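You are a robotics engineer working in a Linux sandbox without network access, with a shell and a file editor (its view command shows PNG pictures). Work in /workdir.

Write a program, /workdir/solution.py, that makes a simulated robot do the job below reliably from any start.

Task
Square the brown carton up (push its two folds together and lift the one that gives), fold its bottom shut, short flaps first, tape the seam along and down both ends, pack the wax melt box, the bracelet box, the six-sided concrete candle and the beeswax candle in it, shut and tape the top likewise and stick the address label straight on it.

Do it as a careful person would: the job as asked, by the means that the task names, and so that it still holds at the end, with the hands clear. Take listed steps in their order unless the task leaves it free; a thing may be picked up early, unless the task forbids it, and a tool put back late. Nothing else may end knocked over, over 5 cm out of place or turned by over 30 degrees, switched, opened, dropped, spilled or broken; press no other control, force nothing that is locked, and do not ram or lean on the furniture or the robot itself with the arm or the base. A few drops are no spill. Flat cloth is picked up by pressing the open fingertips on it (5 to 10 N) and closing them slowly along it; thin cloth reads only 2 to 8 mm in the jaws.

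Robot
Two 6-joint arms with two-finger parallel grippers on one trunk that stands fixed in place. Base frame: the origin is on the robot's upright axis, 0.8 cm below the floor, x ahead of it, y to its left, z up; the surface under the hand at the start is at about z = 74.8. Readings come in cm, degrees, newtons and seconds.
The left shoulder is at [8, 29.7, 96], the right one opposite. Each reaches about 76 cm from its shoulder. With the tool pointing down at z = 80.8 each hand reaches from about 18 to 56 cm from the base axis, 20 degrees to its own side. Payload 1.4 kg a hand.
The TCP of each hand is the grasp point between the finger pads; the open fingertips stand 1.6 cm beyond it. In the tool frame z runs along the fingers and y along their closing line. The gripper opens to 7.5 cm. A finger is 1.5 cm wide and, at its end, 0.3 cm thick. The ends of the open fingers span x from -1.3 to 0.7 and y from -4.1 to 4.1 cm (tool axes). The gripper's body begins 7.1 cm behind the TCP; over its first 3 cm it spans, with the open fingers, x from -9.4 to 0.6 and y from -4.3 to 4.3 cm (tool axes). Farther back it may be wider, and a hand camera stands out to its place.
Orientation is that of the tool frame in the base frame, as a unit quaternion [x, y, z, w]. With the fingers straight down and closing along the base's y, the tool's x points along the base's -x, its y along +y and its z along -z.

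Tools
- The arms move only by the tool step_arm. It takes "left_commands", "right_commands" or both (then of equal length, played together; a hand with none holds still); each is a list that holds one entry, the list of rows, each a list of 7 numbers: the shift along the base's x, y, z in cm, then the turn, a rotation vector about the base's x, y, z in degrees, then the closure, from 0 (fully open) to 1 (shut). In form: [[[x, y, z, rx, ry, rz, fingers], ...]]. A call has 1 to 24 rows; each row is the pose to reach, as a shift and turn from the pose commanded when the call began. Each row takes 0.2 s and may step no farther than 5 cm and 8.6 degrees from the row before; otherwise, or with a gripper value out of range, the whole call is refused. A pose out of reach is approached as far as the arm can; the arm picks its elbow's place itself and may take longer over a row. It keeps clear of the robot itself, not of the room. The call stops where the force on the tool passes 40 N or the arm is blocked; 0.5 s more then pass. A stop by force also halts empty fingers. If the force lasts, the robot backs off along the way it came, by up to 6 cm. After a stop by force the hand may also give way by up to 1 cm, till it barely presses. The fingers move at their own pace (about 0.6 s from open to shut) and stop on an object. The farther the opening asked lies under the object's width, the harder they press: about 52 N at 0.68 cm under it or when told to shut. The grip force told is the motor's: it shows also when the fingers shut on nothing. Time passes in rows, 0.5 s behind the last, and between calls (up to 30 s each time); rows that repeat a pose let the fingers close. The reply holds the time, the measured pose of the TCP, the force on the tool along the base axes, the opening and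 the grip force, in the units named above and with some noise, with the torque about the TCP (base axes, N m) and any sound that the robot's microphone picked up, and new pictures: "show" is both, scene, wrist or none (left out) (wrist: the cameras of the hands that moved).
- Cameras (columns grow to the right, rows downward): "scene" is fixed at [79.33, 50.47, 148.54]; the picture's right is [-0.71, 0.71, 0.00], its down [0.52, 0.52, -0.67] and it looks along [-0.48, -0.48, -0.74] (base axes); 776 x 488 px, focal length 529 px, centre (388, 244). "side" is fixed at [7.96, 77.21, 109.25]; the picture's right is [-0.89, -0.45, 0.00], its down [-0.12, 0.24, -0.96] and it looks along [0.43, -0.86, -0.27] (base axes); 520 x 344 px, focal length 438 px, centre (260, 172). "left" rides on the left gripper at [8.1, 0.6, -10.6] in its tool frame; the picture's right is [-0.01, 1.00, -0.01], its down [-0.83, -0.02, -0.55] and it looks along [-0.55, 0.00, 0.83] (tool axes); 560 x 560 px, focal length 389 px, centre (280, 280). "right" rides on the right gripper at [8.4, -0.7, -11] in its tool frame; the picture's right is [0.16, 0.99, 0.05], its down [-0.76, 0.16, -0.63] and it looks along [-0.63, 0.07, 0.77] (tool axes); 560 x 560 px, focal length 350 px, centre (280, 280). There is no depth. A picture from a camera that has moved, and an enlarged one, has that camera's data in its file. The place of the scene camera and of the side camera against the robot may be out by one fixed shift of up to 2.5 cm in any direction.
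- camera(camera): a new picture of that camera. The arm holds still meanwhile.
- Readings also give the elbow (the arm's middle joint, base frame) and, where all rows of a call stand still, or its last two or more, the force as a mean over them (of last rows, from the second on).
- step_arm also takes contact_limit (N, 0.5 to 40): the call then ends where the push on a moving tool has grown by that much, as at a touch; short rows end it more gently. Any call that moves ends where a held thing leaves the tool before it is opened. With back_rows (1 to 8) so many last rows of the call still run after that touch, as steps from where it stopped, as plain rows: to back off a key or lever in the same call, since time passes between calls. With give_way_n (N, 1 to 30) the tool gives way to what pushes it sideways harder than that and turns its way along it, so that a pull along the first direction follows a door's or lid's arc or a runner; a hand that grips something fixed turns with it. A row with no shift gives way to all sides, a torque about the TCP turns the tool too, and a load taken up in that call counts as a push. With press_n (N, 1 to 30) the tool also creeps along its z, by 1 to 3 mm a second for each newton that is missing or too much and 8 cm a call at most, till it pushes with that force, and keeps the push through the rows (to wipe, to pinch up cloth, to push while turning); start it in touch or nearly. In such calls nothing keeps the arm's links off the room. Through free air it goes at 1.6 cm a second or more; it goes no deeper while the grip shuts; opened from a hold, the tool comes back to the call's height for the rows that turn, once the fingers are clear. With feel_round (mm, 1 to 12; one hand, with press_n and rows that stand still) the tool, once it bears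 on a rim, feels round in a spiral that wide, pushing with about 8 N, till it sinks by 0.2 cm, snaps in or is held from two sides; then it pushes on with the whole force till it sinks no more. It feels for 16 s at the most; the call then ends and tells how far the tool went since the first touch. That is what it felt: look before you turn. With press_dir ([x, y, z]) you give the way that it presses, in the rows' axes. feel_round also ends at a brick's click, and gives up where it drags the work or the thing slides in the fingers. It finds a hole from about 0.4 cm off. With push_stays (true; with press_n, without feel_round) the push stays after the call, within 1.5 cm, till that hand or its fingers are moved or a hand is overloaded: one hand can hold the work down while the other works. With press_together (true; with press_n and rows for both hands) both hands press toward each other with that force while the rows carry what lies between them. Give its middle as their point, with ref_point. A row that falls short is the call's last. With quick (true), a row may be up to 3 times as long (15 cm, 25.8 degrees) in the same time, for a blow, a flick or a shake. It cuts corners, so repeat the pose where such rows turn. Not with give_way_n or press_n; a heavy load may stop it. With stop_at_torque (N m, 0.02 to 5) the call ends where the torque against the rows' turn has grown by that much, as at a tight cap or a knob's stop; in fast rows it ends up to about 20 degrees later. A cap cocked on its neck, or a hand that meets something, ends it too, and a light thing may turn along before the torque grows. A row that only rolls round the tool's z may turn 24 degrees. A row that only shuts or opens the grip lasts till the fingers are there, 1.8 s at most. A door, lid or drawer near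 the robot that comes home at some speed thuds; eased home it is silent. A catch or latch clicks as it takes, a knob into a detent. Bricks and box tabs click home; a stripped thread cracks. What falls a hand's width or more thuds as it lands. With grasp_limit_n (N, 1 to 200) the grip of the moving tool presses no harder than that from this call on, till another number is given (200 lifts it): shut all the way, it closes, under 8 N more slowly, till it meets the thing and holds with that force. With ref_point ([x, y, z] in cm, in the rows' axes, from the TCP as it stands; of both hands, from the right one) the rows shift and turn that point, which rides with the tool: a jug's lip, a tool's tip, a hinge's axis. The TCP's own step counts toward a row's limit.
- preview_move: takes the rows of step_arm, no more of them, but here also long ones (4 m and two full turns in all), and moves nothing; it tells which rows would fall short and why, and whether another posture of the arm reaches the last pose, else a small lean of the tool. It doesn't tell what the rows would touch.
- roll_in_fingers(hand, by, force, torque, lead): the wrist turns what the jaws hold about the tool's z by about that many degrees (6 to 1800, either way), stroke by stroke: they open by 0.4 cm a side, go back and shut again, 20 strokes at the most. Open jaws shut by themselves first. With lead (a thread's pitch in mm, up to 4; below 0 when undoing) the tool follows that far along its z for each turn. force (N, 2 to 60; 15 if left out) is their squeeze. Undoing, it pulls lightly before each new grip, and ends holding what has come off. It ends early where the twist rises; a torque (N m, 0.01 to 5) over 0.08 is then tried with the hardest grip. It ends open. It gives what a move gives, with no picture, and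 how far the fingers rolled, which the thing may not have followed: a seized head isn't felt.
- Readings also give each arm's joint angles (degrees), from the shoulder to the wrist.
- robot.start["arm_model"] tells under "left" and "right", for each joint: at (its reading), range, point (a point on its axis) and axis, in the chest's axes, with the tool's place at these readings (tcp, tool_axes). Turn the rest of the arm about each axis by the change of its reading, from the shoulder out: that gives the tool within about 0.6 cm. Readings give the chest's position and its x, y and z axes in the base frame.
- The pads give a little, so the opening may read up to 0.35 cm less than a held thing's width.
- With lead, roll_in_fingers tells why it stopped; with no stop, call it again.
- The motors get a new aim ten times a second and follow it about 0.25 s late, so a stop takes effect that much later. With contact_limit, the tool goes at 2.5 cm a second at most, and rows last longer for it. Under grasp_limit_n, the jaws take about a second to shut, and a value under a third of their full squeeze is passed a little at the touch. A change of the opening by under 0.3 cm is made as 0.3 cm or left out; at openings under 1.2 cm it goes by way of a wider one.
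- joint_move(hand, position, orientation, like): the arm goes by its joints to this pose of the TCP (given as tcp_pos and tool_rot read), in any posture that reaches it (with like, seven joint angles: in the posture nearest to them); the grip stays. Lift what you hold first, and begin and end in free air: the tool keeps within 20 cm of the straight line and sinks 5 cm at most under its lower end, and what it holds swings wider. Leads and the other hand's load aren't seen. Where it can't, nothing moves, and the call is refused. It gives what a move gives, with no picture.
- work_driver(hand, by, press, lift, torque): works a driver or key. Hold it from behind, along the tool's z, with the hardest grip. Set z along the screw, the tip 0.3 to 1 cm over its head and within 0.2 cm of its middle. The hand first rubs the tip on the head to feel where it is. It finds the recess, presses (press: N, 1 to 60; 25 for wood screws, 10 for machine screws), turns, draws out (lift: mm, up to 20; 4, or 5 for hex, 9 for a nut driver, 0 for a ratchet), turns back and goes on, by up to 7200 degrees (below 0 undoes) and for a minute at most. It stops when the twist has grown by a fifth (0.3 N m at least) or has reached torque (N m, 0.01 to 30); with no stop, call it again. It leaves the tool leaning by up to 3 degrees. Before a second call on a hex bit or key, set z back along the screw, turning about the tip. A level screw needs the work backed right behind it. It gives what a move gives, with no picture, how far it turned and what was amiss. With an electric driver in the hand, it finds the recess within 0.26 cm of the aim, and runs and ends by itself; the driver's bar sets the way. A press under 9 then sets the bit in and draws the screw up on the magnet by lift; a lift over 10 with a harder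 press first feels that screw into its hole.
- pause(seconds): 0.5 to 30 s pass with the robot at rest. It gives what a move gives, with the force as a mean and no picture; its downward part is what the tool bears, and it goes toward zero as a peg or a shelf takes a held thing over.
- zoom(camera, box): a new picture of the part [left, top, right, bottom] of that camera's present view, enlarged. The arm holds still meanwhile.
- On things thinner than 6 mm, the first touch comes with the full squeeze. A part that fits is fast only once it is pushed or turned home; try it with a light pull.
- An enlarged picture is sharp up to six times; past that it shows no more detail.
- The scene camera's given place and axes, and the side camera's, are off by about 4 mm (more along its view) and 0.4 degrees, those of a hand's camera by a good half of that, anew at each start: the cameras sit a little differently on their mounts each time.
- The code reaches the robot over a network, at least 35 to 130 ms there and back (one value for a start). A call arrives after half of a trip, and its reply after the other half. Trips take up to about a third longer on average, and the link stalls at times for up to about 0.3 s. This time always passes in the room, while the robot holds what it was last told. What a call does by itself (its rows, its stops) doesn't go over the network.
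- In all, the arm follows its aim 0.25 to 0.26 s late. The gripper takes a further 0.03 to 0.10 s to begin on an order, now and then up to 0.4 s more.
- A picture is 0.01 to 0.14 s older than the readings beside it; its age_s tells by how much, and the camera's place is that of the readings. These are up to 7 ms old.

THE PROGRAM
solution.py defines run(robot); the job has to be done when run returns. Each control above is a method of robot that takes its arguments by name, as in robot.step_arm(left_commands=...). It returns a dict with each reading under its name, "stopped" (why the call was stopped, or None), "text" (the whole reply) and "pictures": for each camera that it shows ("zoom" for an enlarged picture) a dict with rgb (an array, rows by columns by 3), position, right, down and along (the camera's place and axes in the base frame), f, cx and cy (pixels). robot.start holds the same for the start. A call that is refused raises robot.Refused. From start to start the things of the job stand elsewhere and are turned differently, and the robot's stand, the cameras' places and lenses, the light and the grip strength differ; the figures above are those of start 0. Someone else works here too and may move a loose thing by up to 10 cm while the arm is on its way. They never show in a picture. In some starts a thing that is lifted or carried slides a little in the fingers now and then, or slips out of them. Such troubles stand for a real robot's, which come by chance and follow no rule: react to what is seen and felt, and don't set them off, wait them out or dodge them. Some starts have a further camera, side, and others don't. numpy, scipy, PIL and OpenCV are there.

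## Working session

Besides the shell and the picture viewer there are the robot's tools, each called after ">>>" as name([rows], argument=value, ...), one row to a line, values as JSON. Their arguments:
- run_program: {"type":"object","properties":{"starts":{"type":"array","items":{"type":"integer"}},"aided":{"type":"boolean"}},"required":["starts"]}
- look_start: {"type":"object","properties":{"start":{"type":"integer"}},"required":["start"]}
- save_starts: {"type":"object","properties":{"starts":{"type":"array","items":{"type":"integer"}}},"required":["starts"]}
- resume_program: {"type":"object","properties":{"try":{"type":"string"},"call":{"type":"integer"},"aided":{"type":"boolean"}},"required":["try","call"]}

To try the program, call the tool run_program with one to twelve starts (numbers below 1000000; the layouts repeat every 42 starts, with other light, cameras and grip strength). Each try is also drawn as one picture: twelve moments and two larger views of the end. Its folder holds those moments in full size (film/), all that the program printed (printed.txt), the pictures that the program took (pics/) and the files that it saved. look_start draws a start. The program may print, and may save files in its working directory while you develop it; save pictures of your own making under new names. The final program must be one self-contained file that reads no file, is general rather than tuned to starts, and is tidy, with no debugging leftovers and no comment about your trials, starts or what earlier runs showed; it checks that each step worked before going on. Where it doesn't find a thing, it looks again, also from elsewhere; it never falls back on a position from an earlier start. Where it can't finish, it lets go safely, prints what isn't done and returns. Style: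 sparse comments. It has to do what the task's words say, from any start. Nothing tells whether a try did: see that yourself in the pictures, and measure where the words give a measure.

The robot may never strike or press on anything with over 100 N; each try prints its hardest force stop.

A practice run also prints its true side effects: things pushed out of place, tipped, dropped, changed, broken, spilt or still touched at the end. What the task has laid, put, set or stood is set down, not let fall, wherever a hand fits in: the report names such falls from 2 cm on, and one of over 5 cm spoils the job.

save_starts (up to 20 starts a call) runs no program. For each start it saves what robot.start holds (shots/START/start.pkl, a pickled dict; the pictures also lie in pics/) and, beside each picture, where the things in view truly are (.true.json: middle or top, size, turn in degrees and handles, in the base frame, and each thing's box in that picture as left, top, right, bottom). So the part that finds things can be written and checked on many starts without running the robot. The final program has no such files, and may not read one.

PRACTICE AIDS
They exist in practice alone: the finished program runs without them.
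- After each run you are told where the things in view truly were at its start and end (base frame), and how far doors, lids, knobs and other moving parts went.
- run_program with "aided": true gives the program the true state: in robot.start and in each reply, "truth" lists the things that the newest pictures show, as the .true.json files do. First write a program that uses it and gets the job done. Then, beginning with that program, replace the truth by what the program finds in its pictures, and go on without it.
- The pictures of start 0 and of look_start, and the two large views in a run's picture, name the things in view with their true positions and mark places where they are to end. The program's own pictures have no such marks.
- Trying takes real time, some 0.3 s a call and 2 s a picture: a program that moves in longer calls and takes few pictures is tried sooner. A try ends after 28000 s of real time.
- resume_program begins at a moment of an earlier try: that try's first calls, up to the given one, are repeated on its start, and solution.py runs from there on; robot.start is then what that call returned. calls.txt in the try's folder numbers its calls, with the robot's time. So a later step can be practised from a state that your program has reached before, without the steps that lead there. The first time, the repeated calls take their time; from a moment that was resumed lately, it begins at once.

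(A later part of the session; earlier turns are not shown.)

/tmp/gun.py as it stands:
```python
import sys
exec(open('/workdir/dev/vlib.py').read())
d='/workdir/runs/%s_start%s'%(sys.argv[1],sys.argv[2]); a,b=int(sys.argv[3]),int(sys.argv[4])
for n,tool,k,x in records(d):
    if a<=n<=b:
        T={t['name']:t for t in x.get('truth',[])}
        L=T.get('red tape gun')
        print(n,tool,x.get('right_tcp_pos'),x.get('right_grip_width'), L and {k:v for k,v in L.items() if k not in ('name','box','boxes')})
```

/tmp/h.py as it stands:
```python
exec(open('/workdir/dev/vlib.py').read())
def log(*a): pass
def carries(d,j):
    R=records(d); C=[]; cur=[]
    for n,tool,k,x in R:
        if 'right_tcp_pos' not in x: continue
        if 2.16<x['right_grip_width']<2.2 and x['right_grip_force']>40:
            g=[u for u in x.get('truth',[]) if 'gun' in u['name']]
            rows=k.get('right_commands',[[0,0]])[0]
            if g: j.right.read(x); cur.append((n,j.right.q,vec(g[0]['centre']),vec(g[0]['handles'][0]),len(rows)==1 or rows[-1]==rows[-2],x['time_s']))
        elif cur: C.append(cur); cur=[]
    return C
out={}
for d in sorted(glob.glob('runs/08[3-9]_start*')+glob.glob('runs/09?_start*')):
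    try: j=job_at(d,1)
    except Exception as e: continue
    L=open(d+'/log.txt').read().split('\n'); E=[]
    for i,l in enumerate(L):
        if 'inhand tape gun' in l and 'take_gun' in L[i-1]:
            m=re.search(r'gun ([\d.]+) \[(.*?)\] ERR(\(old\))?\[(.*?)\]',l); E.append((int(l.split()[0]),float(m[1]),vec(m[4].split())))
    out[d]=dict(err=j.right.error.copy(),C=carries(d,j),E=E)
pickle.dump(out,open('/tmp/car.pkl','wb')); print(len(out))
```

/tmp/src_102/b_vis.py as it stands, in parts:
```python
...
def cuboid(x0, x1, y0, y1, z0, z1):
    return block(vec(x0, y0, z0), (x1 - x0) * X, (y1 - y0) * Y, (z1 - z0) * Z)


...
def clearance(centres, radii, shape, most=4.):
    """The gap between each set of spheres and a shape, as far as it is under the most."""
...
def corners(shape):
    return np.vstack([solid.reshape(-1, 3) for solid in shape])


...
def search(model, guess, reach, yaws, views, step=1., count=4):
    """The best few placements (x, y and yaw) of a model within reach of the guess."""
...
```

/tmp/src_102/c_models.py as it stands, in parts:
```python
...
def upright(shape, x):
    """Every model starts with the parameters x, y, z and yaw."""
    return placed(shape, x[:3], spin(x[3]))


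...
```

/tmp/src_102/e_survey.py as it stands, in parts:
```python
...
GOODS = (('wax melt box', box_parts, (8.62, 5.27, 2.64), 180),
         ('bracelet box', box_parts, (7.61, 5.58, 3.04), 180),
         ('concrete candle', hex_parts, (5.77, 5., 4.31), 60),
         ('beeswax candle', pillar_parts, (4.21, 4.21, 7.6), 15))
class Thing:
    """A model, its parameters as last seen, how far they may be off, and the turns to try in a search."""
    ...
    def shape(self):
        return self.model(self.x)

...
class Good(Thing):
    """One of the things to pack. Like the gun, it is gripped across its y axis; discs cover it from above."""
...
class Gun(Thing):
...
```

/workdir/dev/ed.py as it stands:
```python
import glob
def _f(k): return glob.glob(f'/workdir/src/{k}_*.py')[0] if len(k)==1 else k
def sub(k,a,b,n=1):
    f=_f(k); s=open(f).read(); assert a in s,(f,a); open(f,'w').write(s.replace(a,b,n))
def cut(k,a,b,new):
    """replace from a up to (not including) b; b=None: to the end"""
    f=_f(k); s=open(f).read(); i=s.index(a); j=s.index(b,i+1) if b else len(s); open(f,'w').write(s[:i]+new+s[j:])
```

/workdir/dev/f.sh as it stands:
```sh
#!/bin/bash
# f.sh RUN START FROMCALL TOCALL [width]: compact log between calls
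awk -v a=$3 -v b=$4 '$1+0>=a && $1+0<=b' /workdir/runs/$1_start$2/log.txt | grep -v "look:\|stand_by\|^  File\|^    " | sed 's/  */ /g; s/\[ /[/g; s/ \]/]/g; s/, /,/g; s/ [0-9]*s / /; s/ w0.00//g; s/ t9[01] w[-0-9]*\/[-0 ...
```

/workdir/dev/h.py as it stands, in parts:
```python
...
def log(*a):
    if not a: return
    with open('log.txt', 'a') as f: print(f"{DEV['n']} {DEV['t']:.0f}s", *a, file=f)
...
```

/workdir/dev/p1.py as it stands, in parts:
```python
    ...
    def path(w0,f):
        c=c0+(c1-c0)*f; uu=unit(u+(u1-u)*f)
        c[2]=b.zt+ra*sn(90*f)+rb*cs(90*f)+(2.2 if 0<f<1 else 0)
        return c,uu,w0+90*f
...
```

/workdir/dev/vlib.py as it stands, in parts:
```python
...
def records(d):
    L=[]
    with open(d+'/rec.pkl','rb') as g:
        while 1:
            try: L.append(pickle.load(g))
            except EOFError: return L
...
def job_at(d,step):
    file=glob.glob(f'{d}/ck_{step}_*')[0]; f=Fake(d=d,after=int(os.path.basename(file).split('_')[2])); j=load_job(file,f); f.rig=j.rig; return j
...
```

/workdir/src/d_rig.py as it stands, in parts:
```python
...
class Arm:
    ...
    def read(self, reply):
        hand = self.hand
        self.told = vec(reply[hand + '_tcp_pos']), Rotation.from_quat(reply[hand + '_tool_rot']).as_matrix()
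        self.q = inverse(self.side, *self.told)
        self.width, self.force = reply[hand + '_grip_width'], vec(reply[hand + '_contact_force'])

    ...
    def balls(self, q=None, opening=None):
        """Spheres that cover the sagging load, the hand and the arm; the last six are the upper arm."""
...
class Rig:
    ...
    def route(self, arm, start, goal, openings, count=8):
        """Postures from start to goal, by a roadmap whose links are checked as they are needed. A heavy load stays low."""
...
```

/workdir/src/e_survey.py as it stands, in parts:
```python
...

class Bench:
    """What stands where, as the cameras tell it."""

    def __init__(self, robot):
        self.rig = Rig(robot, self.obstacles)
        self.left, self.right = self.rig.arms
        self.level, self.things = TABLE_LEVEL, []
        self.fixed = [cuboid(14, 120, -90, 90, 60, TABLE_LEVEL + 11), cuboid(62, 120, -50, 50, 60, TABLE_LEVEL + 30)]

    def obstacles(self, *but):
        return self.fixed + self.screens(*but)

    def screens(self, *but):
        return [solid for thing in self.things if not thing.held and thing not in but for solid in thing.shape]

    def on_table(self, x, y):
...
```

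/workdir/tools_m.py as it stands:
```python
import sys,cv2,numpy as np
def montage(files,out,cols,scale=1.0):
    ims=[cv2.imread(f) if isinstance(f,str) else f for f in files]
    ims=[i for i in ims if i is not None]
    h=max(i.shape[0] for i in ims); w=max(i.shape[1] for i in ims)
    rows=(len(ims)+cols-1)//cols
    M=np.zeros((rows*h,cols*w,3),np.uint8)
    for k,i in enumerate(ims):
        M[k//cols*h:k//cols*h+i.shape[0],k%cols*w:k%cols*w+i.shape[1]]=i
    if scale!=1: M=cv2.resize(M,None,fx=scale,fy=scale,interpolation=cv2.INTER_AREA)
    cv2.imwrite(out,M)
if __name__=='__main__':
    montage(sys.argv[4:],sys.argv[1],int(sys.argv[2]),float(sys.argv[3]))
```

```bash
cd /workdir && grep -c "tight route" runs/104_*/log.txt; grep "tight route" runs/104_*/log.txt | head -20; grep -n "def clearance" -A22 src/a_geo.py; sed -n 175,265p src/f_goods.py
```

```text
runs/104_start192/log.txt:0
runs/104_start193/log.txt:0
runs/104_start194/log.txt:0
runs/104_start195/log.txt:0
runs/104_start196/log.txt:0
runs/104_start197/log.txt:0
runs/104_start198/log.txt:0
runs/104_start199/log.txt:0
runs/104_start200/log.txt:0
runs/104_start201/log.txt:0
runs/104_start202/log.txt:0
runs/104_start203/log.txt:0
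    def neighbours(self, item):
        return self.screens(item, self.carton) if self.carton.model is lying_carton else self.screens(item)

    def grasp_flaws(self, item, sites, grasps, others):
        """How far each grasp lacks reach or room, with the item at each of the sites."""
        arm = self.arm_for(item)
        q = postures(arm, sites[..., None, :], [grasps, above(grasps, 6)])
        return lack(margin(q).min(-1), 10) + lack(self.rig.gap(arm, q, 7, others).min(-1), 1)

    def plan_shift(self, item, sites, price, lying=0):
        """A grasp, the grasp as it sets the item down (upright if it can), and its pose at the best of the sites."""
        arm, others, box = self.arm_for(item), self.neighbours(item), item.period == 180
        centres = seen_from_base(sites[:, None], Aim(item.discs, np.eye(3))).point
        price = (price + 2 * lack(self.room_for(item, sites, dots(others) * (X + Y)), 5)
                 + 4 * lack((self.inset(centres) - item.discs[:, 2]).min(1), 2))
        handy = np.argsort(price + self.rig.random.uniform(0, .8, len(price)))[:400]
        roll, tilt, cant, along = grid(range(0, 360, item.period), range(max(-20, item.tilt - 33), 56, 5),
                                       (-10, 0, 10) if box else [0], (0, -item.length / 4) if box else [0])
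        if item.x[5]:
            roll, tilt, cant, along = grid((-90, 90), range(-135, 136, 5), [0], [0])
            others += self.fixed[:1]
        up = rolled(grasp_on(item, tilt, roll, cant, along), item.x[5])
        cost = ((tilt - item.tilt + lying * sin(roll)) / 50) ** 2 + abs(cant) / 10 - along / 3
        easy = np.argsort(cost + self.grasp_flaws(item, item.x, up, others))[:12]
        k, g = (values.astype(int) for values in grid(handy, easy))
        down = rolled(grasp_on(item, tilt[g], roll[g], 0, along[g]), lying)
        q = np.concatenate([postures(arm, item.x, [up, above(up, 6)])[g], postures(arm, sites[k], [down, above(down, 5.5)])], 1)
        cost = cost[g] + price[k] + norm(q[:, 0] - q[:, 2], axis=1) / 300
        best, flaw = self.rig.choose({arm: q}, cost, 1, opening=7, shape=others + self.card_behind(item))
        log('shift', item.name, sites[k[best]], 'flaw %.1f price %.1f' % (flaw, price[k[best]]), margin(q[best]).round(), tilt[g[best]], cant[g[best]], along[g[best]])
        if flaw > 2.5 and item.x[5] > lying:
            radial = abs(sin(sites[:, 3] - heading(sites[:, :3] - shoulder(1))))
            return self.plan_shift(item, sites + vec(0, 0, item.width / 2, 0), price + 3 * radial, 90)
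        if flaw > 2.5 and item is not self.gun and not lying and (self.clear_lane(item) or self.coax(item, up)):
            return None
        if flaw > HOPELESS:
            raise Failed(f'the {item.name} is out of reach')
        return one_of(up, g[best]), one_of(down, best), np.r_[sites[k[best]], 0, lying, item.x[6]]

    def shift(self, item, sites, price):
        _, item.grasp, item.x = self.pick(item, lambda: self.plan_shift(item, sites, price))
        self.put(item, item.x, item.grasp)

    def set_aside(self, item, zone):
        """Moves the item to a handy place outside the zone."""
        sites = np.stack(grid(range(22, 68, 2), item.side * np.arange(10, 70, 2), [self.level + item.foot], range(0, 360, 15)), -1)
        self.shift(item, sites, 2 * lack(self.room_for(item, sites, zone), 3) + self.awkward(item, sites) / 2)

    def work_zone(self):
        points = np.stack(grid(range(28, 65), range(-20, 19), [self.level]), -1)
        return points[norm(points - self.on_table(46, -1), 3, axis=1) < 18]

    def restage(self, item, *zones):
        item.restaged = True
        self.set_aside(item, np.vstack([self.work_zone(), dots(self.carton.shape) * (X + Y), *zones]))

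    def clear_lane(self, good):
        """Moves one of the goods that lie beside this one or between it and the arm, if there is any."""
        inward = unit(shoulder(1) - good.x[:3])
        lane = np.vstack([(dots(good.shape) + step * inward) * (X + Y) for step in (0, 4, 8)])
        for other in self.goods:
            if other is not good and other.packed is None and not other.restaged and self.room_for(other, other.x, lane) < 1.5:
                self.restage(other, lane)
                return True
        return False

    def coax(self, good, grasps):
        """Draws a good with a fingertip to where one of the grasps does better, if there is such a way."""
        arm, others, box = self.left, self.neighbours(good), good.period == 180
        way, offset = grid(range(90, 450, np.clip(good.period, 30, 90)), (-.3, 0, .3) if box else [0])
        size = vec(good.length if box else good.width, good.width, 0)
        touch = (toward(way) / 2 + offset[:, None] * toward(way + 90)) * size + 1.3 * Z
        after = good.x[:4] + np.c_[-3.5 * toward(way + good.x[3]), 10 * dot(touch, toward(way + 90))]
        flaws = np.sqrt(self.grasp_flaws(good, np.vstack([good.x[:4], after]), grasps, others).min(1))
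        gain = flaws[0] - flaws[1:] - lack(self.room_for(good, after, dots(others)) + 1, 1.5) - lack(self.inset(after[:, :3]), 3)
        k, out, tilt, direction, roll = grid(range(len(way)), (1.2, 3.2), (0, 15, 30, 40, 50, 58),
                                             range(-60, 61, 20), range(-112, 113, 28))
        k, direction = k.astype(int), direction + heading(good.x[:3] - shoulder(1)) - good.x[3]
        R, outward = leaning(tilt, direction, direction + roll), toward(way[k])
        aims = [Aim(touch[k] + outward * vec(far)[..., None] + up * Z, R, 1)
                for far, up in ((out, good.height + .7), (out, 0), (-2.5, 0), (-1.5, good.height + 2))]
        cost = (tilt / 60) ** 2 + (roll / 120) ** 2 - out / 2 - 2 * gain[k]
        best, flaw = self.rig.choose({arm: postures(arm, good.x, aims)}, cost, 1, opening=0,
                                     shape=others + self.fixed[:1] + self.card_behind(good))
        log('coax', flaw, way[k[best]], offset[k[best]], out[best], tilt[best], direction[best] + good.x[3], roll[best], 'gain', gain[k[best]].round(1), flaws[0].round(1))
        if flaw > 5 or gain[k[best]] < 0:
            return False
        aims = [one_of(aim, best) for aim in aims]
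        self.go(arm, good.x, aims[0])
        self.play(good.x, {arm: aims[1:]}, .7)
        return True
```

```bash
cd /workdir && dev/f.sh 104 195 675 715 150; python3 /tmp/gun.py 104 195 682 694 | cut -c1-170; echo; dev/f.sh 104 202 118 146 170
```

```text
675 == 17 put_gun_back
678 see tape gun 0.71 [29.12 -48.27 76.86 253.37 0. 0. 1.] ERR[0.2 0.1 -0.] -1
678 shift tape gun [38.63 -31.73 76.86 8.37] flaw 0.2 price 0.0 [7. 13. 11. 16.] 10.0 0.0 0.0
679 pick:1250 R[28.6 -42.7 80.7] F[-5 0 1] w5.00 m12 C[46.7,6.6,79.5] y35 B90,-,-,- T90,-,-,- 
680 see tape gun 0.66 [29.1 -48.16 76.86 253.7 0. 0. 1.] ERR[0.2 0.2 -0.] -0
680 see tape gun 0.66 [29.11 -48.25 76.86 253.07 0. 0. 1.] ERR[0.2 0.2 -0.] -1
681 pick:1256 R[28.7 -42.6 75.2] F[-1 -1 4] w5.00 m7 C[46.7,6.6,79.5] y35 B90,-,-,- T90,-,-,- 
681 down 0.20054817359196875
682 see tape gun 0.56 [28.98 -48.29 76.86 253.42 0. 0. 1.] ERR[0.1 0.1 -0.] -1
683 take:1219 R[28.7 -42.7 75.2] F[-1 0 3] w2.20 m7 C[46.7,6.6,79.5] y35 B90,-,-,- T90,-,-,- 
684 pick:1262 !!STOP stopped in row 6 (right hand): the held thing left the tool; the commanded pose is now the measured one R[29.2 -43.1 81.1] F[0 0 
684 !!TROUBLE stopped in row 6 (right hand): the held thing left the tool; the commanded pose is now the measured one
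685 release:1230 R[29.2 -43.2 81.1] F[-4 3 0] w4.00 m13 C[46.7,6.6,79.5] y35 B90,-,-,- T90,-,-,- 
689 see tape gun 0.54 [27.44 -46.95 76.86 254.02 0. 0. 1.] ERR[-0.6 0.4 -0.] 9
689 shift tape gun [38.63 -31.73 76.86 8.37] flaw 1.9 price 0.0 [2. 8. 11. 16.] 10.0 0.0 0.0
690 pick:1250 R[26.5 -41.1 80.6] F[6 -2 -1] w5.00 m8 C[46.7,6.6,79.5] y35 B90,-,-,- T90,-,-,- 
691 see tape gun 0.46 [27.72 -47.01 76.86 252.03 0. 0. 1.] ERR[-0.3 0.3 -0.] 7
691 see tape gun 0.52 [27.67 -46.97 76.86 252.59 0. 0. 1.] ERR[-0.3 0.3 -0.] 8
692 pick:1256 !!STOP stopped in row 5 (right hand): the force on the tool passed its limit at 40 N 
692 !!TROUBLE stopped in row 5 (right hand): the force on the tool passed its limit at 40 N 
693 withdraw:2418 R[27.2 -41. 87.2] F[0 0 -3] w5.00 m6 C[46.7,6.6,79.5] y35 B90,-,-,- T90,-,-,- 
697 see tape gun 0.5 [28.2 -46.7 76.86 250.37 0. 0. 1.] ERR[0.2 0.4 -0.] 7
697 shift tape gun [38.63 -31.73 76.86 8.37] flaw 1.1 price 0.0 [4. 10. 11. 16.] 10.0 0.0 0.0
698 pick:1250 R[27.8 -40.9 80.6] F[2 0 2] w5.00 m9 C[46.7,6.6,79.5] y35 B90,-,-,- T90,-,-,- 
699 see tape gun 0.65 [28.32 -46.9 76.86 242.62 0. 0. 1.] ERR[0.3 0.2 -0.] -0
699 see tape gun 0.68 [28.61 -46.84 76.86 242.79 0. 0. 1.] ERR[0.6 0.3 -0.] -0
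700 pick:1256 R[29.2 -41.3 75.2] F[0 0 3] w5.00 m7 C[46.7,6.6,79.5] y35 B90,-,-,- T90,-,-,- 
700 down 0.18479620496624705
701 see tape gun 0.52 [28.21 -46.75 76.86 242.74 0. 0. 1.] ERR[0.2 0.4 -0.] -0
702 take:1219 R[29.1 -41.3 75.1] F[-2 2 4] w2.20 m7 C[46.7,6.6,79.5] y35 B90,-,-,- T90,-,-,- 
703 pick:1262 R[29.6 -41.2 81.] F[1 0 -9] w2.20 m13 C[46.7,6.6,79.5] y35 B90,-,-,- T90,-,-,- 
705 put:1294 R[33.6 -34.5 80.2] F[-1 0 -1] w2.20 m15 C[46.7,6.6,79.5] y35 B90,-,-,90 T90,-,90,90 
707 inhand tape gun 0.6 [0. -0.1 0. -0.1 1. -0.9] ERR[-0.2 0.3 0.2] -7
708 put:1296 R[33.7 -34.5 75.3] F[-1 0 0] w2.20 m10 C[46.7,6.6,79.5] y35 B90,-,90,90 T90,-,-,90 
709 release:1230 R[34.4 -34.3 75.2] F[3 0 -1] w4.97 m10 C[46.7,6.6,79.5] y35 B90,-,90,90 T90,-,-,90 
710 put:1298 R[33.7 -34.3 80.3] F[0 1 -4] w4.97 m15 C[46.7,6.6,79.5] y35 B90,-,-,90 T90,-,90,90 
682 camera None None {'centre': [28.9, -48.4, 76.9], 'size': [30.7, 12.5, 5.8], 'yaw': -106.0, 'tilt': 0, 'foot_top_z': [74.0, 79.8], 'handles': [[29.8, -39.0, 76.9]]}
683 step_arm [28.23, -45.35, 78.13] 2.2 {'centre': [29.0, -48.5, 76.9], 'size': [30.7, 12.5, 5.8], 'yaw': -106.0, 'tilt': 0, 'foot_top_z': [74.0, 79.8], 'handles': [[29.8
684 step_arm [28.58, -45.69, 84.29] 0.0 {'centre': [28.0, -47.3, 76.9], 'size': [30.7, 12.5, 5.8], 'yaw': -115.0, 'tilt': 0, 'foot_top_z': [74.0, 79.8], 'handles': [[30.4
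685 step_arm [28.63, -45.7, 84.3] 4.0 {'centre': [28.0, -47.3, 76.9], 'size': [30.7, 12.5, 5.8], 'yaw': -115.0, 'tilt': 0, 'foot_top_z': [74.0, 79.8], 'handles': [[30.4, 
686 joint_move [28.63, -45.71, 84.31] 4.0 {'centre': [28.0, -47.3, 76.9], 'size': [30.7, 12.5, 5.8], 'yaw': -115.0, 'tilt': 0, 'foot_top_z': [74.0, 79.8], 'handles': [[30
687 step_arm [30.33, -45.38, 89.95] 4.0 {'centre': [28.0, -47.3, 76.9], 'size': [30.7, 12.5, 5.8], 'yaw': -115.0, 'tilt': 0, 'foot_top_z': [74.0, 79.8], 'handles': [[30.4
688 camera None None {'centre': [28.0, -47.3, 76.9], 'size': [30.7, 12.5, 5.8], 'yaw': -115.0, 'tilt': 0, 'foot_top_z': [74.0, 79.8], 'handles': [[30.4, -38.1, 76.9]]}
689 zoom None None {'centre': [28.0, -47.3, 76.9], 'size': [30.7, 12.5, 5.8], 'yaw': -115.0, 'tilt': 0, 'foot_top_z': [74.0, 79.8], 'handles': [[30.4, -38.1, 76.9]]}
690 step_arm [25.96, -43.71, 83.51] 5.0 {'centre': [28.0, -47.3, 76.9], 'size': [30.7, 12.5, 5.8], 'yaw': -115.0, 'tilt': 0, 'foot_top_z': [74.0, 79.8], 'handles': [[30.4
691 camera None None {'centre': [28.0, -47.3, 76.9], 'size': [30.7, 12.5, 5.8], 'yaw': -115.0, 'tilt': 0, 'foot_top_z': [74.0, 79.8], 'handles': [[30.4, -38.1, 76.9]]}
692 step_arm [26.71, -43.6, 81.28] 5.0 {'centre': [28.1, -47.1, 77.2], 'size': [30.7, 12.5, 5.8], 'yaw': -115.0, 'tilt': 5, 'foot_top_z': [73.0, 81.4], 'handles': [[30.5,
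693 step_arm [26.5, -43.56, 90.22] 5.0 {'centre': [28.0, -47.1, 76.9], 'size': [30.7, 12.5, 5.8], 'yaw': -117.0, 'tilt': 0, 'foot_top_z': [74.0, 79.8], 'handles': [[30.7,
694 joint_move [26.47, -43.59, 90.23] 5.0 {'centre': [28.0, -47.1, 76.9], 'size': [30.7, 12.5, 5.8], 'yaw': -117.0, 'tilt': 0, 'foot_top_z': [74.0, 79.8], 'handles': [[30

118 break_open:1619 L[44.4 16.2 74.5] F[-5 4 11] m53 R[46.8 -23.1 75.] F[0 -2 8] w0.78 m29 C[46.0,4.4,74.8] y-86 t0 w2/178 B0,-0,0,0 T0,-0,-,- 
118 tops [-0.39 -0.17]
119 break_open:1619 L[44.4 16.2 74.5] F[-3 5 11] m53 R[46.8 -23.1 75.] F[-9 -1 7] w0.78 m29 C[46.0,4.4,74.8] y-86 t0 w2/178 B0,-0,0,0 T0,-0,-,- 
119 tops [-0.39 -0.12]
120 break_open:1622 L[44.4 16.2 74.7] F[6 5 3] m53 R[46.9 -23.1 75.2] F[-4 0 -1] w0.82 m28 C[46.0,4.4,74.8] y-86 t0 w2/178 B0,-0,0,0 T0,-0,-,- 
121 break_open:1623 L[44.6 14.4 74.9] F[-2 10 3] m49 R[46.6 -21.4 75.3] F[6 -10 2] w0.74 m30 C[46.1,4.4,74.8] y-86 t0 w2/178 B0,-0,0,0 T0,-0,-,- 
122 break_open:1624 L[44.7 14.3 74.9] F[-3 9 3] m47 R[46.8 -21.4 76.3] F[9 -11 -4] w0.74 m27 C[46.2,4.4,75.1] y-86 t1 w2/178 B0,-0,0,0 T0,-0,-,- 
123 break_open:1626 L[44.8 13.9 75.1] F[-2 22 -1] m39 R[46.5 -20.9 76.7] F[-2 -23 0] w0.62 m26 C[46.2,4.3,74.8] y-86 t0 w6/174 B0,-0,0,0 T0,-0,-,- 
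124 arc:1613 L[44.8 14.5 74.7] F[-2 6 3] m44 R[46.8 -19. 82.9] F[0 -8 0] w0.74 m21 C[46.3,4.4,74.8] y-86 t0 w33/147 B0,-0,0,0 T0,-0,-,- 
124 shrink 1.2983864862013945
125 arc:1613 L[44.8 14.7 74.7] F[-5 5 2] m51 R[46.3 -11.6 88.8] F[-3 -5 5] w0.82 m18 C[46.3,4.4,74.9] y-86 t0 w71/109 B0,-0,0,0 T0,-0,-,- 
127 arc:1613 L[44.8 14.9 74.7] F[3 0 0] m53 R[46.9 -20.3 82.] F[-8 1 1] w0.82 m18 C[46.3,4.5,74.8] y-86 t0 w28/152 B0,-0,0,0 T0,-0,-,- 
128 break_open:1636 L[44.6 18.1 79.2] F[5 0 -3] m47 R[47.6 -23.4 86.7] F[1 -1 -4] w0.82 m9 C[46.3,4.5,74.8] y-86 t0 w28/152 B0,-0,0,- T0,-0,0,- 
133 tube 0.59 [46.02 4.24 74.76 -86.66 28.05] ERR[-0.3 -0.3 0.1] -1 C[46.3,4.5,74.8] y-86 t0 w28/152 B0,-0,-,0 T0,-0,-,0
134 bend_over:1642 L[45.1 17. 78.5] F[-1 -1 3] m32 C[46.3,4.5,74.8] y-86 t0 w28/152 B0,-0,0,0 T0,-,0,- 
135 bend_over:1643 R[47.2 -21.7 83.9] F[-9 2 0] w3.51 m7 C[46.3,4.5,74.8] y-86 t0 w28/152 B0,-0,0,0 T0,-0,-,- 
136 bend_over:1646 !!STOP stopped in row 23 (right hand): the force on the tool passed its limit at 40 N 
136 !!TROUBLE stopped in row 23 (right hand): the force on the tool passed its limit at 40 N 
138 move:700 L[45. 16.8 83.4] F[0 0 -4] m41 C[46.4,7.2,75.8] y-86 t5 w42/138 B0,-0,-,0 T0,-0,-,0 
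138 withdraw:2418 L[45. 16.8 83.4] F[0 0 -4] m41 C[46.4,7.2,75.8] y-86 t5 w42/138 B0,-0,-,0 T0,-0,-,0 
145 tube 0.45 [44.7 7.21 74.76 -93.1 30.26] ERR[-0.4 -0.7 0.1] -0 C[45.1,7.9,74.8] y-93 t0 w26/154 B-0,-0,0,0 T-,-0,-,0
145 tube 0.43 [44.98 7.55 74.76 -93.24 25.93] ERR[-0.1 -0.3 0.1] -0 C[45.1,7.9,74.8] y-93 t0 w26/154 B-0,-0,0,0 T-,-0,-,0
145 tube 0.47 [44.85 7.16 74.76 -92.99 30.53] ERR[-0.2 -0.7 0.1] 0 C[45.1,7.9,74.8] y-93 t0 w26/154 B-0,-0,0,0 T-,-0,-,0
146 bend_over:1642 L[45.1 20.4 78.4] F[-6 0 2] m29 C[45.1,7.9,74.8] y-93 t0 w26/154 B-0,-0,0,0 T-0,-,-0,- 
```

```bash
cd /workdir && sed -n 50,88p src/e_survey.py; sed -n 134,274p src/e_survey.py; cat src/y_run.py
```

```text
class Good(Thing):
    """One of the things to pack. Like the gun, it is gripped across its y axis; discs cover it from above."""

    side, squeeze, weight, tilt, foot = 1, 14, 0., -5, 0.
    drops, pivots, play, slack = [0], (0, -12, 12), (.6, .15, .6, 1, 5, 1), .3

    def __init__(self, name, parts, size, period, level):
        super().__init__(name, partial(rigid, parts(*size)), (0, 0, level, 0, 0, 0, 1),
                         (1, 1, 0, 8, 0, 0, .04), range(0, period, 15))
        self.nominal, self.period = vec(size), period

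    length = property(lambda self: self.nominal[0] * self.x[6])
    width = property(lambda self: self.nominal[1] * self.x[6])
    height = property(lambda self: self.nominal[2] * self.x[6])
    span = property(lambda self: self.length if self.x[5] else self.width)
    hold = property(lambda self: (.75 * self.height - .3) * Z)
    held_parts = property(lambda self: self.model(np.r_[np.zeros(5), self.x[5:]]))

    def guesses(self, reach, views, count):
        """A candle that has been upset may lie on its side."""
        if not self.upset or self.period == 180:
            return super().guesses(reach, views, count)
        topple = vec(0, 0, self.width / 2, 0, 0, 90, 0)
        standing = self.x - self.x[5] / 90 * topple
        return (search(self.model, standing, reach, self.yaws, views, 1, count)
                + search(self.model, standing + topple, reach, range(0, 360, 15), views, 1, 2 * count))

    def see(self, x, views):
        ways = [x, x + np.r_[self.height * attitude(x)[:, 2], 180, 0, 0, 0]] if x[5] and self.period == 60 else [x]
        self.x = max(ways, key=lambda x: evidence(self.model(x)[-1:], views, self.model(x)[:-1], .5))

    @property
    def discs(self):
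        if self.period < 180:
            return vec([(0, 0, self.length / 2)])
        return vec([(end * self.length / 4, 0, .62 * self.width) for end in (-1, 1)])


            view.put(view.locate())
        self.find_table([views[0], views[6], *overviews[1::2], overviews[-1]])
        self.gun, self.goods = Gun(self.level), [Good(*good, self.level) for good in GOODS]
        self.feeder = Thing('label', feeder_shape, (0, 0, self.level + 7.5, 0), (1.5, 1.5, .2, 6), range(-96, 97, 12))
        self.find_all(self.right, [self.gun, self.feeder], [*overviews[2:4], overviews[5]], views)
        self.find_all(self.left, self.goods, [views[0], *overviews[:2], overviews[4]], views[1:])
        self.fixed, self.gun_home = furniture_shape(self.table), self.gun.x[:4].copy()

    def find_table(self, views):
        guesses = search(table_shape, (*self.on_table(26, 0), 0), vec(14, 28), range(-12, 13, 2), views, 2, 8)
        found = best_fit(table_shape, guesses, (3, 3, 0, 3), views, window=2)
        log('table', found.evidence, found.x)
        if found.evidence < .4:
            raise Failed('the table was not found')
        self.table = found.x

    def inset(self, points):
        """How far the points lie inside the free part of the table."""
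        local = (points - self.table[:3]) @ spin(self.table[3])
        return np.minimum(22.5 - abs(local[..., 0] - 22.5), TABLE_WIDTH / 2 - abs(local[..., 1]))

    def table_half(self, arm):
        """The middle and the half sizes of the free part on the arm's side."""
        middle = self.on_table(0, 29 * arm.side)
        middle[0] = 22 - (middle - self.table[:3]) @ toward(self.table[3])
        return middle[:2], vec(28, 38)

    def find_all(self, arm, things, views, further=(), areas=()):
        """Searches the areas and then the arm's half of the table, each time looking from elsewhere."""
        missing = list(things)
        for attempt, (middle, reach) in enumerate([*areas, *[self.table_half(arm)] * 4]):
            if attempt:
                spots = middle + reach * self.rig.random.normal(np.stack(grid((-.45, .45), (-.45, .45)), -1), .1)
                views, further = [self.rig.look(arm, self.on_table(*spot), 36) for spot in spots], views
            found, screens = [], self.screens(*missing)
            for thing in missing:
                thing.x, thing.upset = np.r_[middle, thing.x[2:]], thing.upset or attempt > 1
                for x in thing.guesses(reach, views, 7):
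                    best = sorted([*views, *further], key=lambda view: -len(view.support(thing.model(x))))[:5]
                    found.append((fit(thing.model, x, thing.spread, best, thing.spread[0], screens), thing))
            for result, thing in sorted(found, key=lambda item: -item[0].evidence):
                if thing in missing and self.accept(arm, thing, result, views):
                    missing.remove(thing)
                    self.things += [thing] * (thing not in self.things)
            if not missing:
                return
        raise Failed(f'the {missing[0].name} was not found')

    def accept(self, arm, thing, found, views):
        """Takes the find for the thing; a doubtful one has to stand a second look."""
        if found.evidence < SURE or not self.plausible(thing, found, views):
            return False
        log(thing.name, round(found.evidence, 2), found.x, miss(thing, found.x))
        before = thing.x
        thing.see(found.x, views)
        if found.evidence > SURE + .08 or self.recognise(thing, [self.rig.look(arm, thing.middle)]):
            return True
        thing.x = before
        return False

    def plausible(self, thing, found, views):
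        """On the table, not where another thing is seen as well, nor in the carton unless it was put there."""
        middle, carton = corners(thing.model(found.x)[:1]).mean(0), self.carton
        if self.inset(middle) < -5:
            return False
        if thing is not carton and carton.model is standing_carton and carton.holds(middle) != (thing.packed is not None):
            return False
        rivals = [other for other in self.things if other not in (thing, carton) and clearance(middle[None], 0, other.shape) < .5]
        return all(fit(other.model, other.x, other.spread, views).evidence < found.evidence - .15 for other in rivals)

    def recognise(self, thing, views, reach=0):
        """Updates the thing's place if the views show it there or within reach."""
        guesses = [thing.x, *thing.guesses(reach, views, 3)] if reach else [thing.x]
        spread = thing.spread * (np.arange(len(thing.x)) < 5)
        found = best_fit(thing.model, guesses, spread, views, screens=self.screens(thing))
        log('see', thing.name, round(found.evidence, 2), found.x, miss(thing, found.x))
        if found.evidence < SURE - .05 or not self.plausible(thing, found, views):
            return False
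        thing.see(found.x, views)
        return True

    def find(self, arm, thing, distance=28.):
        """Looks at the thing anew, since it may have been moved."""
        views = [self.rig.look(arm, thing.middle, distance), self.rig.scene(thing.middle, 24)]
        if not self.recognise(thing, views, 13):
            self.find_all(arm, [thing], views, areas=[(thing.x[:2], vec(21, 21))] * 3)
        return views[:1]

    def find_carton(self, views):
        """Finds the flat carton, which also serves as the pattern for calibrating arms and cameras."""
        def sight(view, guesses, window):
            return best_fit(lying_carton, guesses, (3, 3, 1, 5, 0), [view], window=window, slack=12)

        guess, best = vec(*self.on_table(45, 5), -90, FLAT), Fit(0, None, None)
        for view in views[::6] + views[1::3]:
            found = sight(view, search(lying_carton, guess, (21, 28), range(-88, 90, 8), [view], 2, 3), 2)
            best = max(best, found, key=lambda found: found.evidence)
            if best.evidence > .55:
                break
        *by_hand, scene = views
        sightings = [sight(view, search(lying_carton, best.x, 7, (-6, 0, 6), [view], 1.5, 2), 1.5) for view in by_hand]
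        x = self.calibrate(best.x, views, sightings)
        reverse = x + vec(*SHORT * toward(x[3]), 180, 0)
        if evidence(lying_carton(reverse), by_hand) > evidence(lying_carton(x), by_hand) + .02:
            x = reverse
        around = x + np.stack(grid((-2.5, 0, 2.5), (-2.5, 0, 2.5), [0], [0], [0]), -1)
        sightings = [*(sight(view, [x], .7) for view in by_hand), sight(scene, around, 1.5)]
        log('rev', evidence(lying_carton(reverse), by_hand), evidence(lying_carton(x), by_hand), vec([s.evidence for s in sightings]))
        x = self.calibrate(x, views, sightings)
        self.level = x[2]
        self.carton = Carton(x)
        self.things = [self.carton]

    def calibrate(self, guess, views, sightings):
        """Sets the errors of arms and cameras under which the sightings agree, and returns what they show."""
        rig = self.rig

        def marks(x, place):
            points = upright([vec([-10, -12, 0], [-10, 12, 0], [25, 12, 0], [25, -12, 0], [7, 0, 15])], x)[0]
            return (points - place[0]) @ place[1]

        def residuals(state):
            for arm, error in zip(rig.arms, state[:36].reshape(2, -1) * ARM_ERROR):
                arm.assume(error)
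            rig.scene_error = state[36:42] * SCENE_ERROR
            x[:4] = guess[:4] + 10 * state[42:]
            misses = vec([(marks(x, view.locate()) - points).ravel() for view, points in seen]) / .35
            size = dot(misses, misses)[:, None] / 40 + 1e-9
            return np.r_[state, (misses * np.sqrt(np.log1p(size) / size)).ravel()]

        seen = [(view, marks(found.x, found.places[0])) for view, found in zip(views, sightings) if found.evidence > .35]
        if len(seen) < 8:
            raise Failed('the carton was not found')
        x = guess.copy()
        r = residuals(least_squares(residuals, np.zeros(46), ftol=1e-3).x)
        log('calibrated', x, len(seen), norm(r[:42]), norm(r[46:].reshape(-1, 15), axis=1).round(1))
        if norm(r[:42]) > 8:
            raise Failed('the views of the carton do not agree')
        for view in views:
            view.put(view.locate())
        return x


# ---------------------------------------------------------------- the job

ATTEMPTS = 6


class Job(Packer):
    STEPS = (('survey', 'finding the things'),
             ('make_room', 'making room for the carton'),
             ('square', 'squaring the carton'),
             ('stand', 'standing it bottom up'),
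             ('fold_short_flaps', 'folding the short bottom flaps'),
             ('fold_long_flaps', 'folding the long bottom flaps'),
             ('take_gun', 'taking the tape gun'),
             ('tape', 'taping the bottom'),
             ('turn_over', 'turning the carton over'),
             ('open_top', 'opening its top'),
             ('pack', 'packing the goods'),
             ('fold_top_short_flaps', 'folding the short top flaps'),
             ('fold_long_flaps', 'folding the long top flaps'),
             ('take_gun', 'taking the tape gun again'),
             ('tape', 'taping the top'),
             ('label', 'sticking the label on'),
             ('smooth_label', 'smoothing the label down'),
             ('put_gun_back', 'putting the tape gun back'))

    def withdraw(self, arm):
        p, R = arm.pose()
        back, up, ahead, aside = grid((0, 3, 6), (3, 6, 9, 12), (-3, 0, 3), (-3, 0, 3, 6, 9))
        shifts = np.c_[ahead, aside * arm.side, up] - np.outer(back, R[:, 2])
        q = arm.joints(p + shifts[:, None] * vec(.5, 1)[:, None], R, ZERO)
        cost = norm(shifts - 7 * Z + 3 * R[:, 2], axis=1) / 5 + 4 * lack(self.rig.other(arm).distance(*arm.balls(q)).min(1), 10)
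        best, _ = self.rig.choose({arm: q}, cost)
        self.rig.move({arm: [arm.to(p + fraction * shifts[best], R, by=ZERO) for fraction in (0, .5, 1)]}, 1.5)

    def note_slip(self, thing):
        arm, carton = thing.held, self.carton
        carried = arm.point(arm.load.mean(0)) - corners(thing.shape).mean(0)
        self.release(thing, thing.x[:4] + np.r_[carried[:2], 0, 0], 4)
        thing.upset = True
        if thing in self.goods and carton.model is standing_carton and carton.holds(thing.middle):
            thing.packed = carton.slot_of(thing.x)

    def back_off(self, *arms):
        """Frees the hands after a mishap."""
        for thing in self.things:
            if thing.held and (thing is self.carton or thing.held.width < thing.span - 1):
                self.note_slip(thing)
        for arm in sorted(arms, key=lambda arm: -arm.point()[2]):
            if self.rig.gap(arm, arm.q) < 2.5:
                with suppress(Failed):
                    self.withdraw(arm)
        for thing in self.things:
            if thing.held:
                self.put(thing, thing.x, thing.grasp)

    def recover(self, step):
        if step == 'take_gun':
            return self.back_off(self.right)
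        self.back_off(*self.rig.arms)
        if step in ('survey', 'make_room', 'put_gun_back'):
            return
        if self.carton.model is lying_carton:
            self.watch_tube()
        elif self.carton.model is tumbling_carton:
            self.watch_tumbling()
        elif step == 'tape':
            self.prepare_to_tape_again()
        else:
            self.watch(*self.rig.arms)

    def do(self, step):
        self.rig.body_margin = 0
        for attempt in range(ATTEMPTS):
            self.rig.attempt = min(attempt, 3)
            try:
                if attempt:
                    self.recover(step)
                return getattr(self, step)()
            except self.rig.troubles as trouble:
                log('!!TROUBLE', trouble)
                if attempt == ATTEMPTS - 1:
                    raise

    def give_up(self):
        for action in (partial(self.back_off, *self.rig.arms), *(partial(self.rig.stand_by, arm) for arm in self.rig.arms)):
            try:
                action()
            except self.rig.troubles as trouble:
                print('The hands may not be clear:', trouble)


def run(robot):
    job = Job(robot)
    for done, (step, _) in enumerate(job.STEPS):
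        try:
            job.do(step)
        except job.rig.troubles as trouble:
            job.give_up()
            print(f'Stopped because {trouble}. Not done:', ', '.join(words for _, words in job.STEPS[done:]))
            return
    print('The carton is packed, taped and labelled.')
```

```bash
cd /workdir && sed -n 1,50p src/e_survey.py; grep -n "def clearance" -A22 src/*.py; grep -n "obstacles(" src/*.py; grep -n "feeder" src/*.py | cut -c1-170
```

```text
# ---------------------------------------------------------------- finding things

TABLE_LEVEL = 74.5
SURE = .5
GOODS = (('wax melt box', box_parts, (8.62, 5.27, 2.64), 180),
         ('bracelet box', box_parts, (7.61, 5.58, 3.04), 180),
         ('concrete candle', hex_parts, (5.77, 5., 4.31), 60),
         ('beeswax candle', pillar_parts, (4.21, 4.21, 7.6), 15))


class Thing:
    """A model, its parameters as last seen, how far they may be off, and the turns to try in a search."""

    held, grasp, packed, upset, restaged = None, None, None, False, False

    def __init__(self, name, model, x, spread, yaws):
        self.name, self.model, self.x, self.spread, self.yaws = name, model, vec(x), vec(spread), yaws

    def guesses(self, reach, views, count):
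        return search(self.model, self.x, reach, self.yaws, views, self.spread[0], count)

    def see(self, x, views):
        self.x = x

    @property
    def shape(self):
        return self.model(self.x)

    @property
    def middle(self):
        points = corners(self.shape)
        return (points.min(0) + points.max(0)) / 2


class Carton(Thing):
    def __init__(self, x):
        super().__init__('carton', lying_carton, x, (1.5, 1.5, 0, 5, 0), range(-30, 31, 6))

    def site_of(self, slot):
        return np.concatenate([self.x[:3] + slot[..., :3] @ spin(self.x[3]).T, self.x[3] + slot[..., 3:]], -1)

    def slot_of(self, site):
        return np.r_[(site[:3] - self.x[:3]) @ spin(self.x[3]), site[3:4] - self.x[3]]

    def holds(self, point):
        return bool((abs(self.slot_of(point)[:2]) < (LONG / 2, SHORT / 2)).all())


src/b_vis.py:48:def clearance(centres, radii, shape, most=4.):
src/b_vis.py-49-    """The gap between each set of spheres and a shape, as far as it is under the most."""
src/b_vis.py-50-    gaps = np.full(centres.shape[:-1], most + 9)
src/b_vis.py-51-    for solid in shape:
src/b_vis.py-52-        low, high = solid.min((0, 1)), solid.max((0, 1))
src/b_vis.py-53-        near = (abs(centres - (low + high) / 2) - (high - low) / 2).max(-1) < radii + most
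src/b_vis.py-54-        if near.any():
src/b_vis.py-55-            normals, offsets = planes(solid)
src/b_vis.py-56-            beyond = centres[near] @ normals.T - offsets
src/b_vis.py-57-            side, end = beyond[:, :-2].max(1), beyond[:, -2:].max(1)
src/b_vis.py-58-            gaps[near] = np.minimum(gaps[near], np.where(np.minimum(side, end) > 0, np.hypot(side, end), beyond.max(1)))
src/b_vis.py-59-    return np.minimum((gaps - radii).min(-1), most)
src/b_vis.py-60-
src/b_vis.py-61-
src/b_vis.py-62-def corners(shape):
src/b_vis.py-63-    return np.vstack([solid.reshape(-1, 3) for solid in shape])
src/b_vis.py-64-
src/b_vis.py-65-
src/b_vis.py-66-def outline(shape, eye, spacing, screens=()):
src/b_vis.py-67-    """Samples on the edges seen from the eye, as corner, corner and fraction between them."""
src/b_vis.py-68-    pairs, base = [], 0
src/b_vis.py-69-    for solid in shape:
src/b_vis.py-70-        n = solid.shape[1]
src/d_rig.py:202:        shape = self.WALLS + (self.obstacles() if shape is None else shape)
src/e_survey.py:110:    def obstacles(self, *but):
src/h_tape.py:181:                                     opening=0, shape=self.obstacles(self.carton), alone=True)
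src/i_pack.py:182:        best, flaw = self.rig.choose({arm: q}, cost, 1.5, opening=2, shape=self.obstacles(self.feeder, carton), alone=True)
src/i_pack.py:192:                                     shape=self.obstacles(self.carton))
src/c_models.py:70:def feeder_shape(x):
src/e_survey.py:137:        self.feeder = Thing('label', feeder_shape, (0, 0, self.level + 7.5, 0), (1.5, 1.5, .2, 6), range(-96, 97, 12))
src/e_survey.py:138:        self.find_all(self.right, [self.gun, self.feeder], [*overviews[2:4], overviews[5]], views)
src/i_pack.py:177:        q = np.concatenate([postures(arm, self.feeder.x, [grasp, above(grasp, 0, 4), above(grasp, 8, 3)]),
src/i_pack.py:182:        best, flaw = self.rig.choose({arm: q}, cost, 1.5, opening=2, shape=self.obstacles(self.feeder, carton), alone=True)
src/i_pack.py:197:        arm, site = self.right, self.feeder.x
src/i_pack.py:216:            self.find(right, self.feeder)
```

```bash
cd /workdir && cp -r src /tmp/src_104 && cat > /tmp/e1.py <<'E'
exec(open('/workdir/dev/ed.py').read())
sub('e','''    @property
    def middle(self):
        points = corners(self.shape)''','''    bulk = shape

    @property
    def middle(self):
        points = corners(self.shape)''')
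sub('e','''class Bench:
''','''class Feeder(Thing):
    def __init__(self, level):
        super().__init__('label', feeder_shape, (0, 0, level + 7.5, 0), (1.5, 1.5, .2, 6), range(-96, 97, 12))

    @property
    def bulk(self):
        """As an obstacle the label reaches down to the table, so that it cannot get between a load's corners."""
        return self.shape[:1] + upright([cuboid(-5.7, 5.7, -3.8, 3.8, -7.4, 1)], self.x)


class Bench:
''')
sub('e','''        return self.fixed + self.screens(*but)

    def screens(self, *but):
        return [solid for thing in self.things if not thing.held and thing not in but for solid in thing.shape]
''','''        return self.fixed + [solid for thing in self.at_rest(but) for solid in thing.bulk]

    def screens(self, *but):
        return [solid for thing in self.at_rest(but) for solid in thing.shape]

    def at_rest(self, but):
        return [thing for thing in self.things if not thing.held and thing not in but]
''')
sub('e','''        self.gun, self.goods = Gun(self.level), [Good(*good, self.level) for good in GOODS]
        self.feeder = Thing('label', feeder_shape, (0, 0, self.level + 7.5, 0), (1.5, 1.5, .2, 6), range(-96, 97, 12))
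''','''        self.gun, self.feeder, self.goods = Gun(self.level), Feeder(self.level), [Good(*good, self.level) for good in GOODS]
''')
E
python3 /tmp/e1.py; grep -n "def load_job" -A22 dev/h.py; grep -n "def save_job" -A12 dev/h.py
```

```text
62:def load_job(file, robot):
63-    class Loader(pickle.Unpickler):
64-        def persistent_load(s, n): return robot if n == 'robot' else globals()[n]
65-    job, dev = Loader(open(file, 'rb')).load(); DEV.update(dev); job.rig.attempt = 0; job.carton.__class__ = Carton; [vars(a).setdefault(k, False) for a in job.rig.arms for k in ('idle', 'gripped')]; return job
66-def run(robot):
67-    robot = Recorder(robot); first = 0; t0 = robot.start['time_s']
68-    if t0 > 1:
69-        for file in sorted(glob.glob('/workdir/runs/*/ck_*.pkl'), key=os.path.getmtime, reverse=True):
70-            _, k, n, t, x = os.path.basename(file)[:-4].split('_')
71-            if abs(float(t) - t0) < .3 and abs(float(x) - robot.start['left_tcp_pos'][0]) < .3: break
72-        else: raise SystemExit('no checkpoint at %s' % t0)
73-        job, first = load_job(file, robot), int(k)
74-    else: job = Job(robot); pickle.dump(robot.start, open('start.pkl', 'wb'))
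75-    for k, (step, _) in list(enumerate(Job.STEPS))[first:LAST + 1]:
76-        log('==', k, step)
77-        try: job.do(step) if hasattr(job, 'do') else getattr(job, step)()
78-        except Exception as e:
79-            log(traceback.format_exc()); print('FAILED', k, step, repr(e)[:200]); job.give_up(); break
80-        job.rig.wait(.5)
81-        Saver(open(f"ck_{k + 1}_{DEV['n']}_{DEV['t']:.2f}_{job.left.told[0][0]:.2f}.pkl", 'wb')).dump((job, DEV))
82-    import resource
83-    print('cpu %.0f s, %.0f MB' % (time.process_time(), resource.getrusage(0).ru_maxrss / 1e3))
```

```bash
cd /workdir && sed -i "s/job.carton.__class__ = Carton;/job.carton.__class__ = Carton; job.feeder.__class__ = Feeder;/" dev/h.py && cat > /tmp/r2.py <<'E'
exec(open('/workdir/dev/vlib.py').read())
import re
for d in sorted(glob.glob('/workdir/runs/104_*')+glob.glob('/workdir/runs/103_*')):
    try: j=job_at(d,7)
    except Exception as e: print(d,e); continue
    a=j.right; R=records(d); rec={x[0]:x for x in R}
    n7=int(os.path.basename(glob.glob(d+'/ck_7_*')[0]).split('_')[2])
    n=max(int(l.split()[0]) for l in open(d+'/log.txt') if re.search(r' pick:126\d ',l) and int(l.split()[0])<n7)
    goal=a.q.copy(); a.read(rec[n][3]); start=a.q.copy()
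    block=j.feeder.shape[:1]+upright([cuboid(-5.7,5.7,-3.8,3.8,-7.4,0)],j.feeder.x)
    c,rad=a.balls(start); m=len(a.load); g0=clearance(c[:m],0*rad[:m],block,9)
    out=[]
    if g0>7: continue
    for cls in (Thing,Feeder):
        j.feeder.__class__=cls; o=[]
        for s in range(4):
            t=time.process_time()
            way=j.rig.route(a,start,goal,[a.width]); q=np.vstack([np.linspace(u,v,30) for u,v in zip(way,way[1:])])
            c,rad=a.balls(q); o.append('%.1f'%clearance(c[:,:m],0*rad[:m],block,9).min())
        out.append(' '.join(o)+' t%.1f'%(time.process_time()-t))
    print(d[-12:],'start %.1f'%g0,out)
E
python3 /tmp/r2.py
```

```text
Traceback (most recent call last):
  File "/tmp/r2.py", line 18, in <module>
    way=j.rig.route(a,start,goal,[a.width]); q=np.vstack([np.linspace(u,v,30) for u,v in zip(way,way[1:])])
  File "/workdir/src/d_rig.py", line 242, in route
    tight, (p, R) = gaps(ends), arm.pose(ends)
                    ~~~~^^^^^^
  File "/workdir/src/d_rig.py", line 236, in gaps
    return vec([self.gap(arm, q, opening) for opening in openings])
                ~~~~~~~~^^^^^^^^^^^^^^^^^
  File "/workdir/src/d_rig.py", line 202, in gap
    shape = self.WALLS + (self.obstacles() if shape is None else shape)
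                          ~~~~~~~~~~~~~~^^
  File "/workdir/src/e_survey.py", line 123, in obstacles
    return self.fixed + [solid for thing in self.at_rest(but) for solid in thing.bulk]
                                                                           ^^^^^^^^^^
  File "/workdir/src/e_survey.py", line 29, in shape
    return self.model(self.x)
           ~~~~~~~~~~^^^^^^^^
  File "/workdir/src/c_models.py", line 54, in standing_carton
    return upright(carton_panels(x[4], x[5:9], [x[9]] * 4), x[:4] + vec(0, 0, rim_height(x) - TALL / 2, 0))
                   ~~~~~~~~~~~~~^^^^^^^^^^^^^^^^^^^^^^^^^^
  File "/workdir/src/c_models.py", line 21, in carton_panels
    shape.append(block(start - rim * Z, run, 2 * rim * Z, -BOARD * inward))
                 ~~~~~^^^^^^^^^^^^^^^^^^^^^^^^^^^^^^^^^^^^^^^^^^^^^^^^^^^^
TypeError: 'list' object is not callable
```

```bash
cd /workdir && sed -i 's/block/blk/g' /tmp/r2.py && python3 /tmp/r2.py
```

```text
289
289
289
289
289
289
289
289
103_start153 start 2.0 ['2.0 2.0 2.0 2.0 t3.1', '2.0 2.0 2.0 2.0 t1.6']
253
253
253
253
253
253
253
253
103_start181 start 4.0 ['4.0 4.0 4.0 4.0 t0.3', '4.0 4.0 4.0 4.0 t0.3']
219
219
219
219
219
219
219
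219
103_start182 start 2.0 ['2.0 2.0 2.0 2.0 t0.7', '2.0 2.0 2.0 2.0 t0.9']
225
225
225
225
225
225
225
225
103_start183 start 1.0 ['1.0 1.0 1.0 1.0 t5.3', '1.0 1.0 1.0 1.0 t4.7']
260
260
260
260
260
260
260
260
103_start184 start 7.0 ['5.0 5.0 5.0 5.0 t2.0', '6.0 6.0 6.0 5.0 t2.6']
255
255
255
255
255
255
255
255
103_start185 start 3.0 ['3.0 3.0 3.0 3.0 t0.6', '3.0 3.0 3.0 3.0 t0.5']
325
325
325
325
325
325
325
325
103_start186 start 4.0 ['4.0 4.0 4.0 4.0 t0.9', '4.0 4.0 4.0 4.0 t1.7']
275
275
275
275
275
275
275
275
103_start188 start 5.0 ['4.0 5.0 5.0 5.0 t0.5', '4.0 5.0 5.0 5.0 t0.4']
246
246 tight route 1.6371670536539238 [[-0.11  2.04]] 8
246
246
246
246
246
246
246
103_start189 start 1.0 ['1.0 1.0 1.0 1.0 t1.1', '1.0 1.0 1.0 1.0 t0.8']
256
256
256
256
256
256
256
256
103_start190 start 2.0 ['2.0 2.0 2.0 2.0 t2.0', '2.0 2.0 2.0 2.0 t2.7']
219
219
219
219
219
219
219
219
103_start191 start 5.0 ['5.0 4.0 5.0 5.0 t0.8', '4.0 5.0 5.0 5.0 t1.1']
283
283
283
283
283
283
283
283
104_start192 start 5.0 ['5.0 5.0 5.0 5.0 t0.4', '5.0 5.0 5.0 5.0 t0.2']
208
208
208
208
208
208
208
208
104_start193 start 6.0 ['4.0 6.0 5.0 4.0 t2.3', '6.0 5.0 6.0 6.0 t1.6']
262
262
262
262
262
262
262
262
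104_start194 start 1.0 ['1.0 1.0 1.0 1.0 t1.6', '1.0 1.0 1.0 1.0 t4.0']
261
261
261
261
261
261
261
261
104_start195 start 3.0 ['3.0 3.0 3.0 3.0 t4.6', '3.0 3.0 3.0 3.0 t2.6']
206
206
206
206
206
206
206
206
104_start196 start 5.0 ['5.0 5.0 5.0 4.0 t1.5', '5.0 5.0 5.0 5.0 t1.9']
222
222
222
222
222
222
222
222
104_start197 start 3.0 ['3.0 3.0 3.0 3.0 t1.1', '3.0 3.0 3.0 3.0 t1.6']
238
238
238
238
238
238
238
238
104_start198 start 4.0 ['4.0 4.0 4.0 4.0 t2.3', '4.0 4.0 4.0 4.0 t2.9']
234
234
234
234
234
234
234
234
104_start199 start 6.0 ['5.0 4.0 4.0 4.0 t2.1', '6.0 5.0 5.0 5.0 t1.9']
260
260
260
260
260
260
260
260
104_start200 start 4.0 ['4.0 4.0 4.0 4.0 t4.6', '4.0 4.0 4.0 4.0 t2.6']
251
251
251
251
251
251
251
251
104_start202 start 3.0 ['3.0 3.0 3.0 3.0 t0.8', '3.0 3.0 3.0 3.0 t0.7']
```

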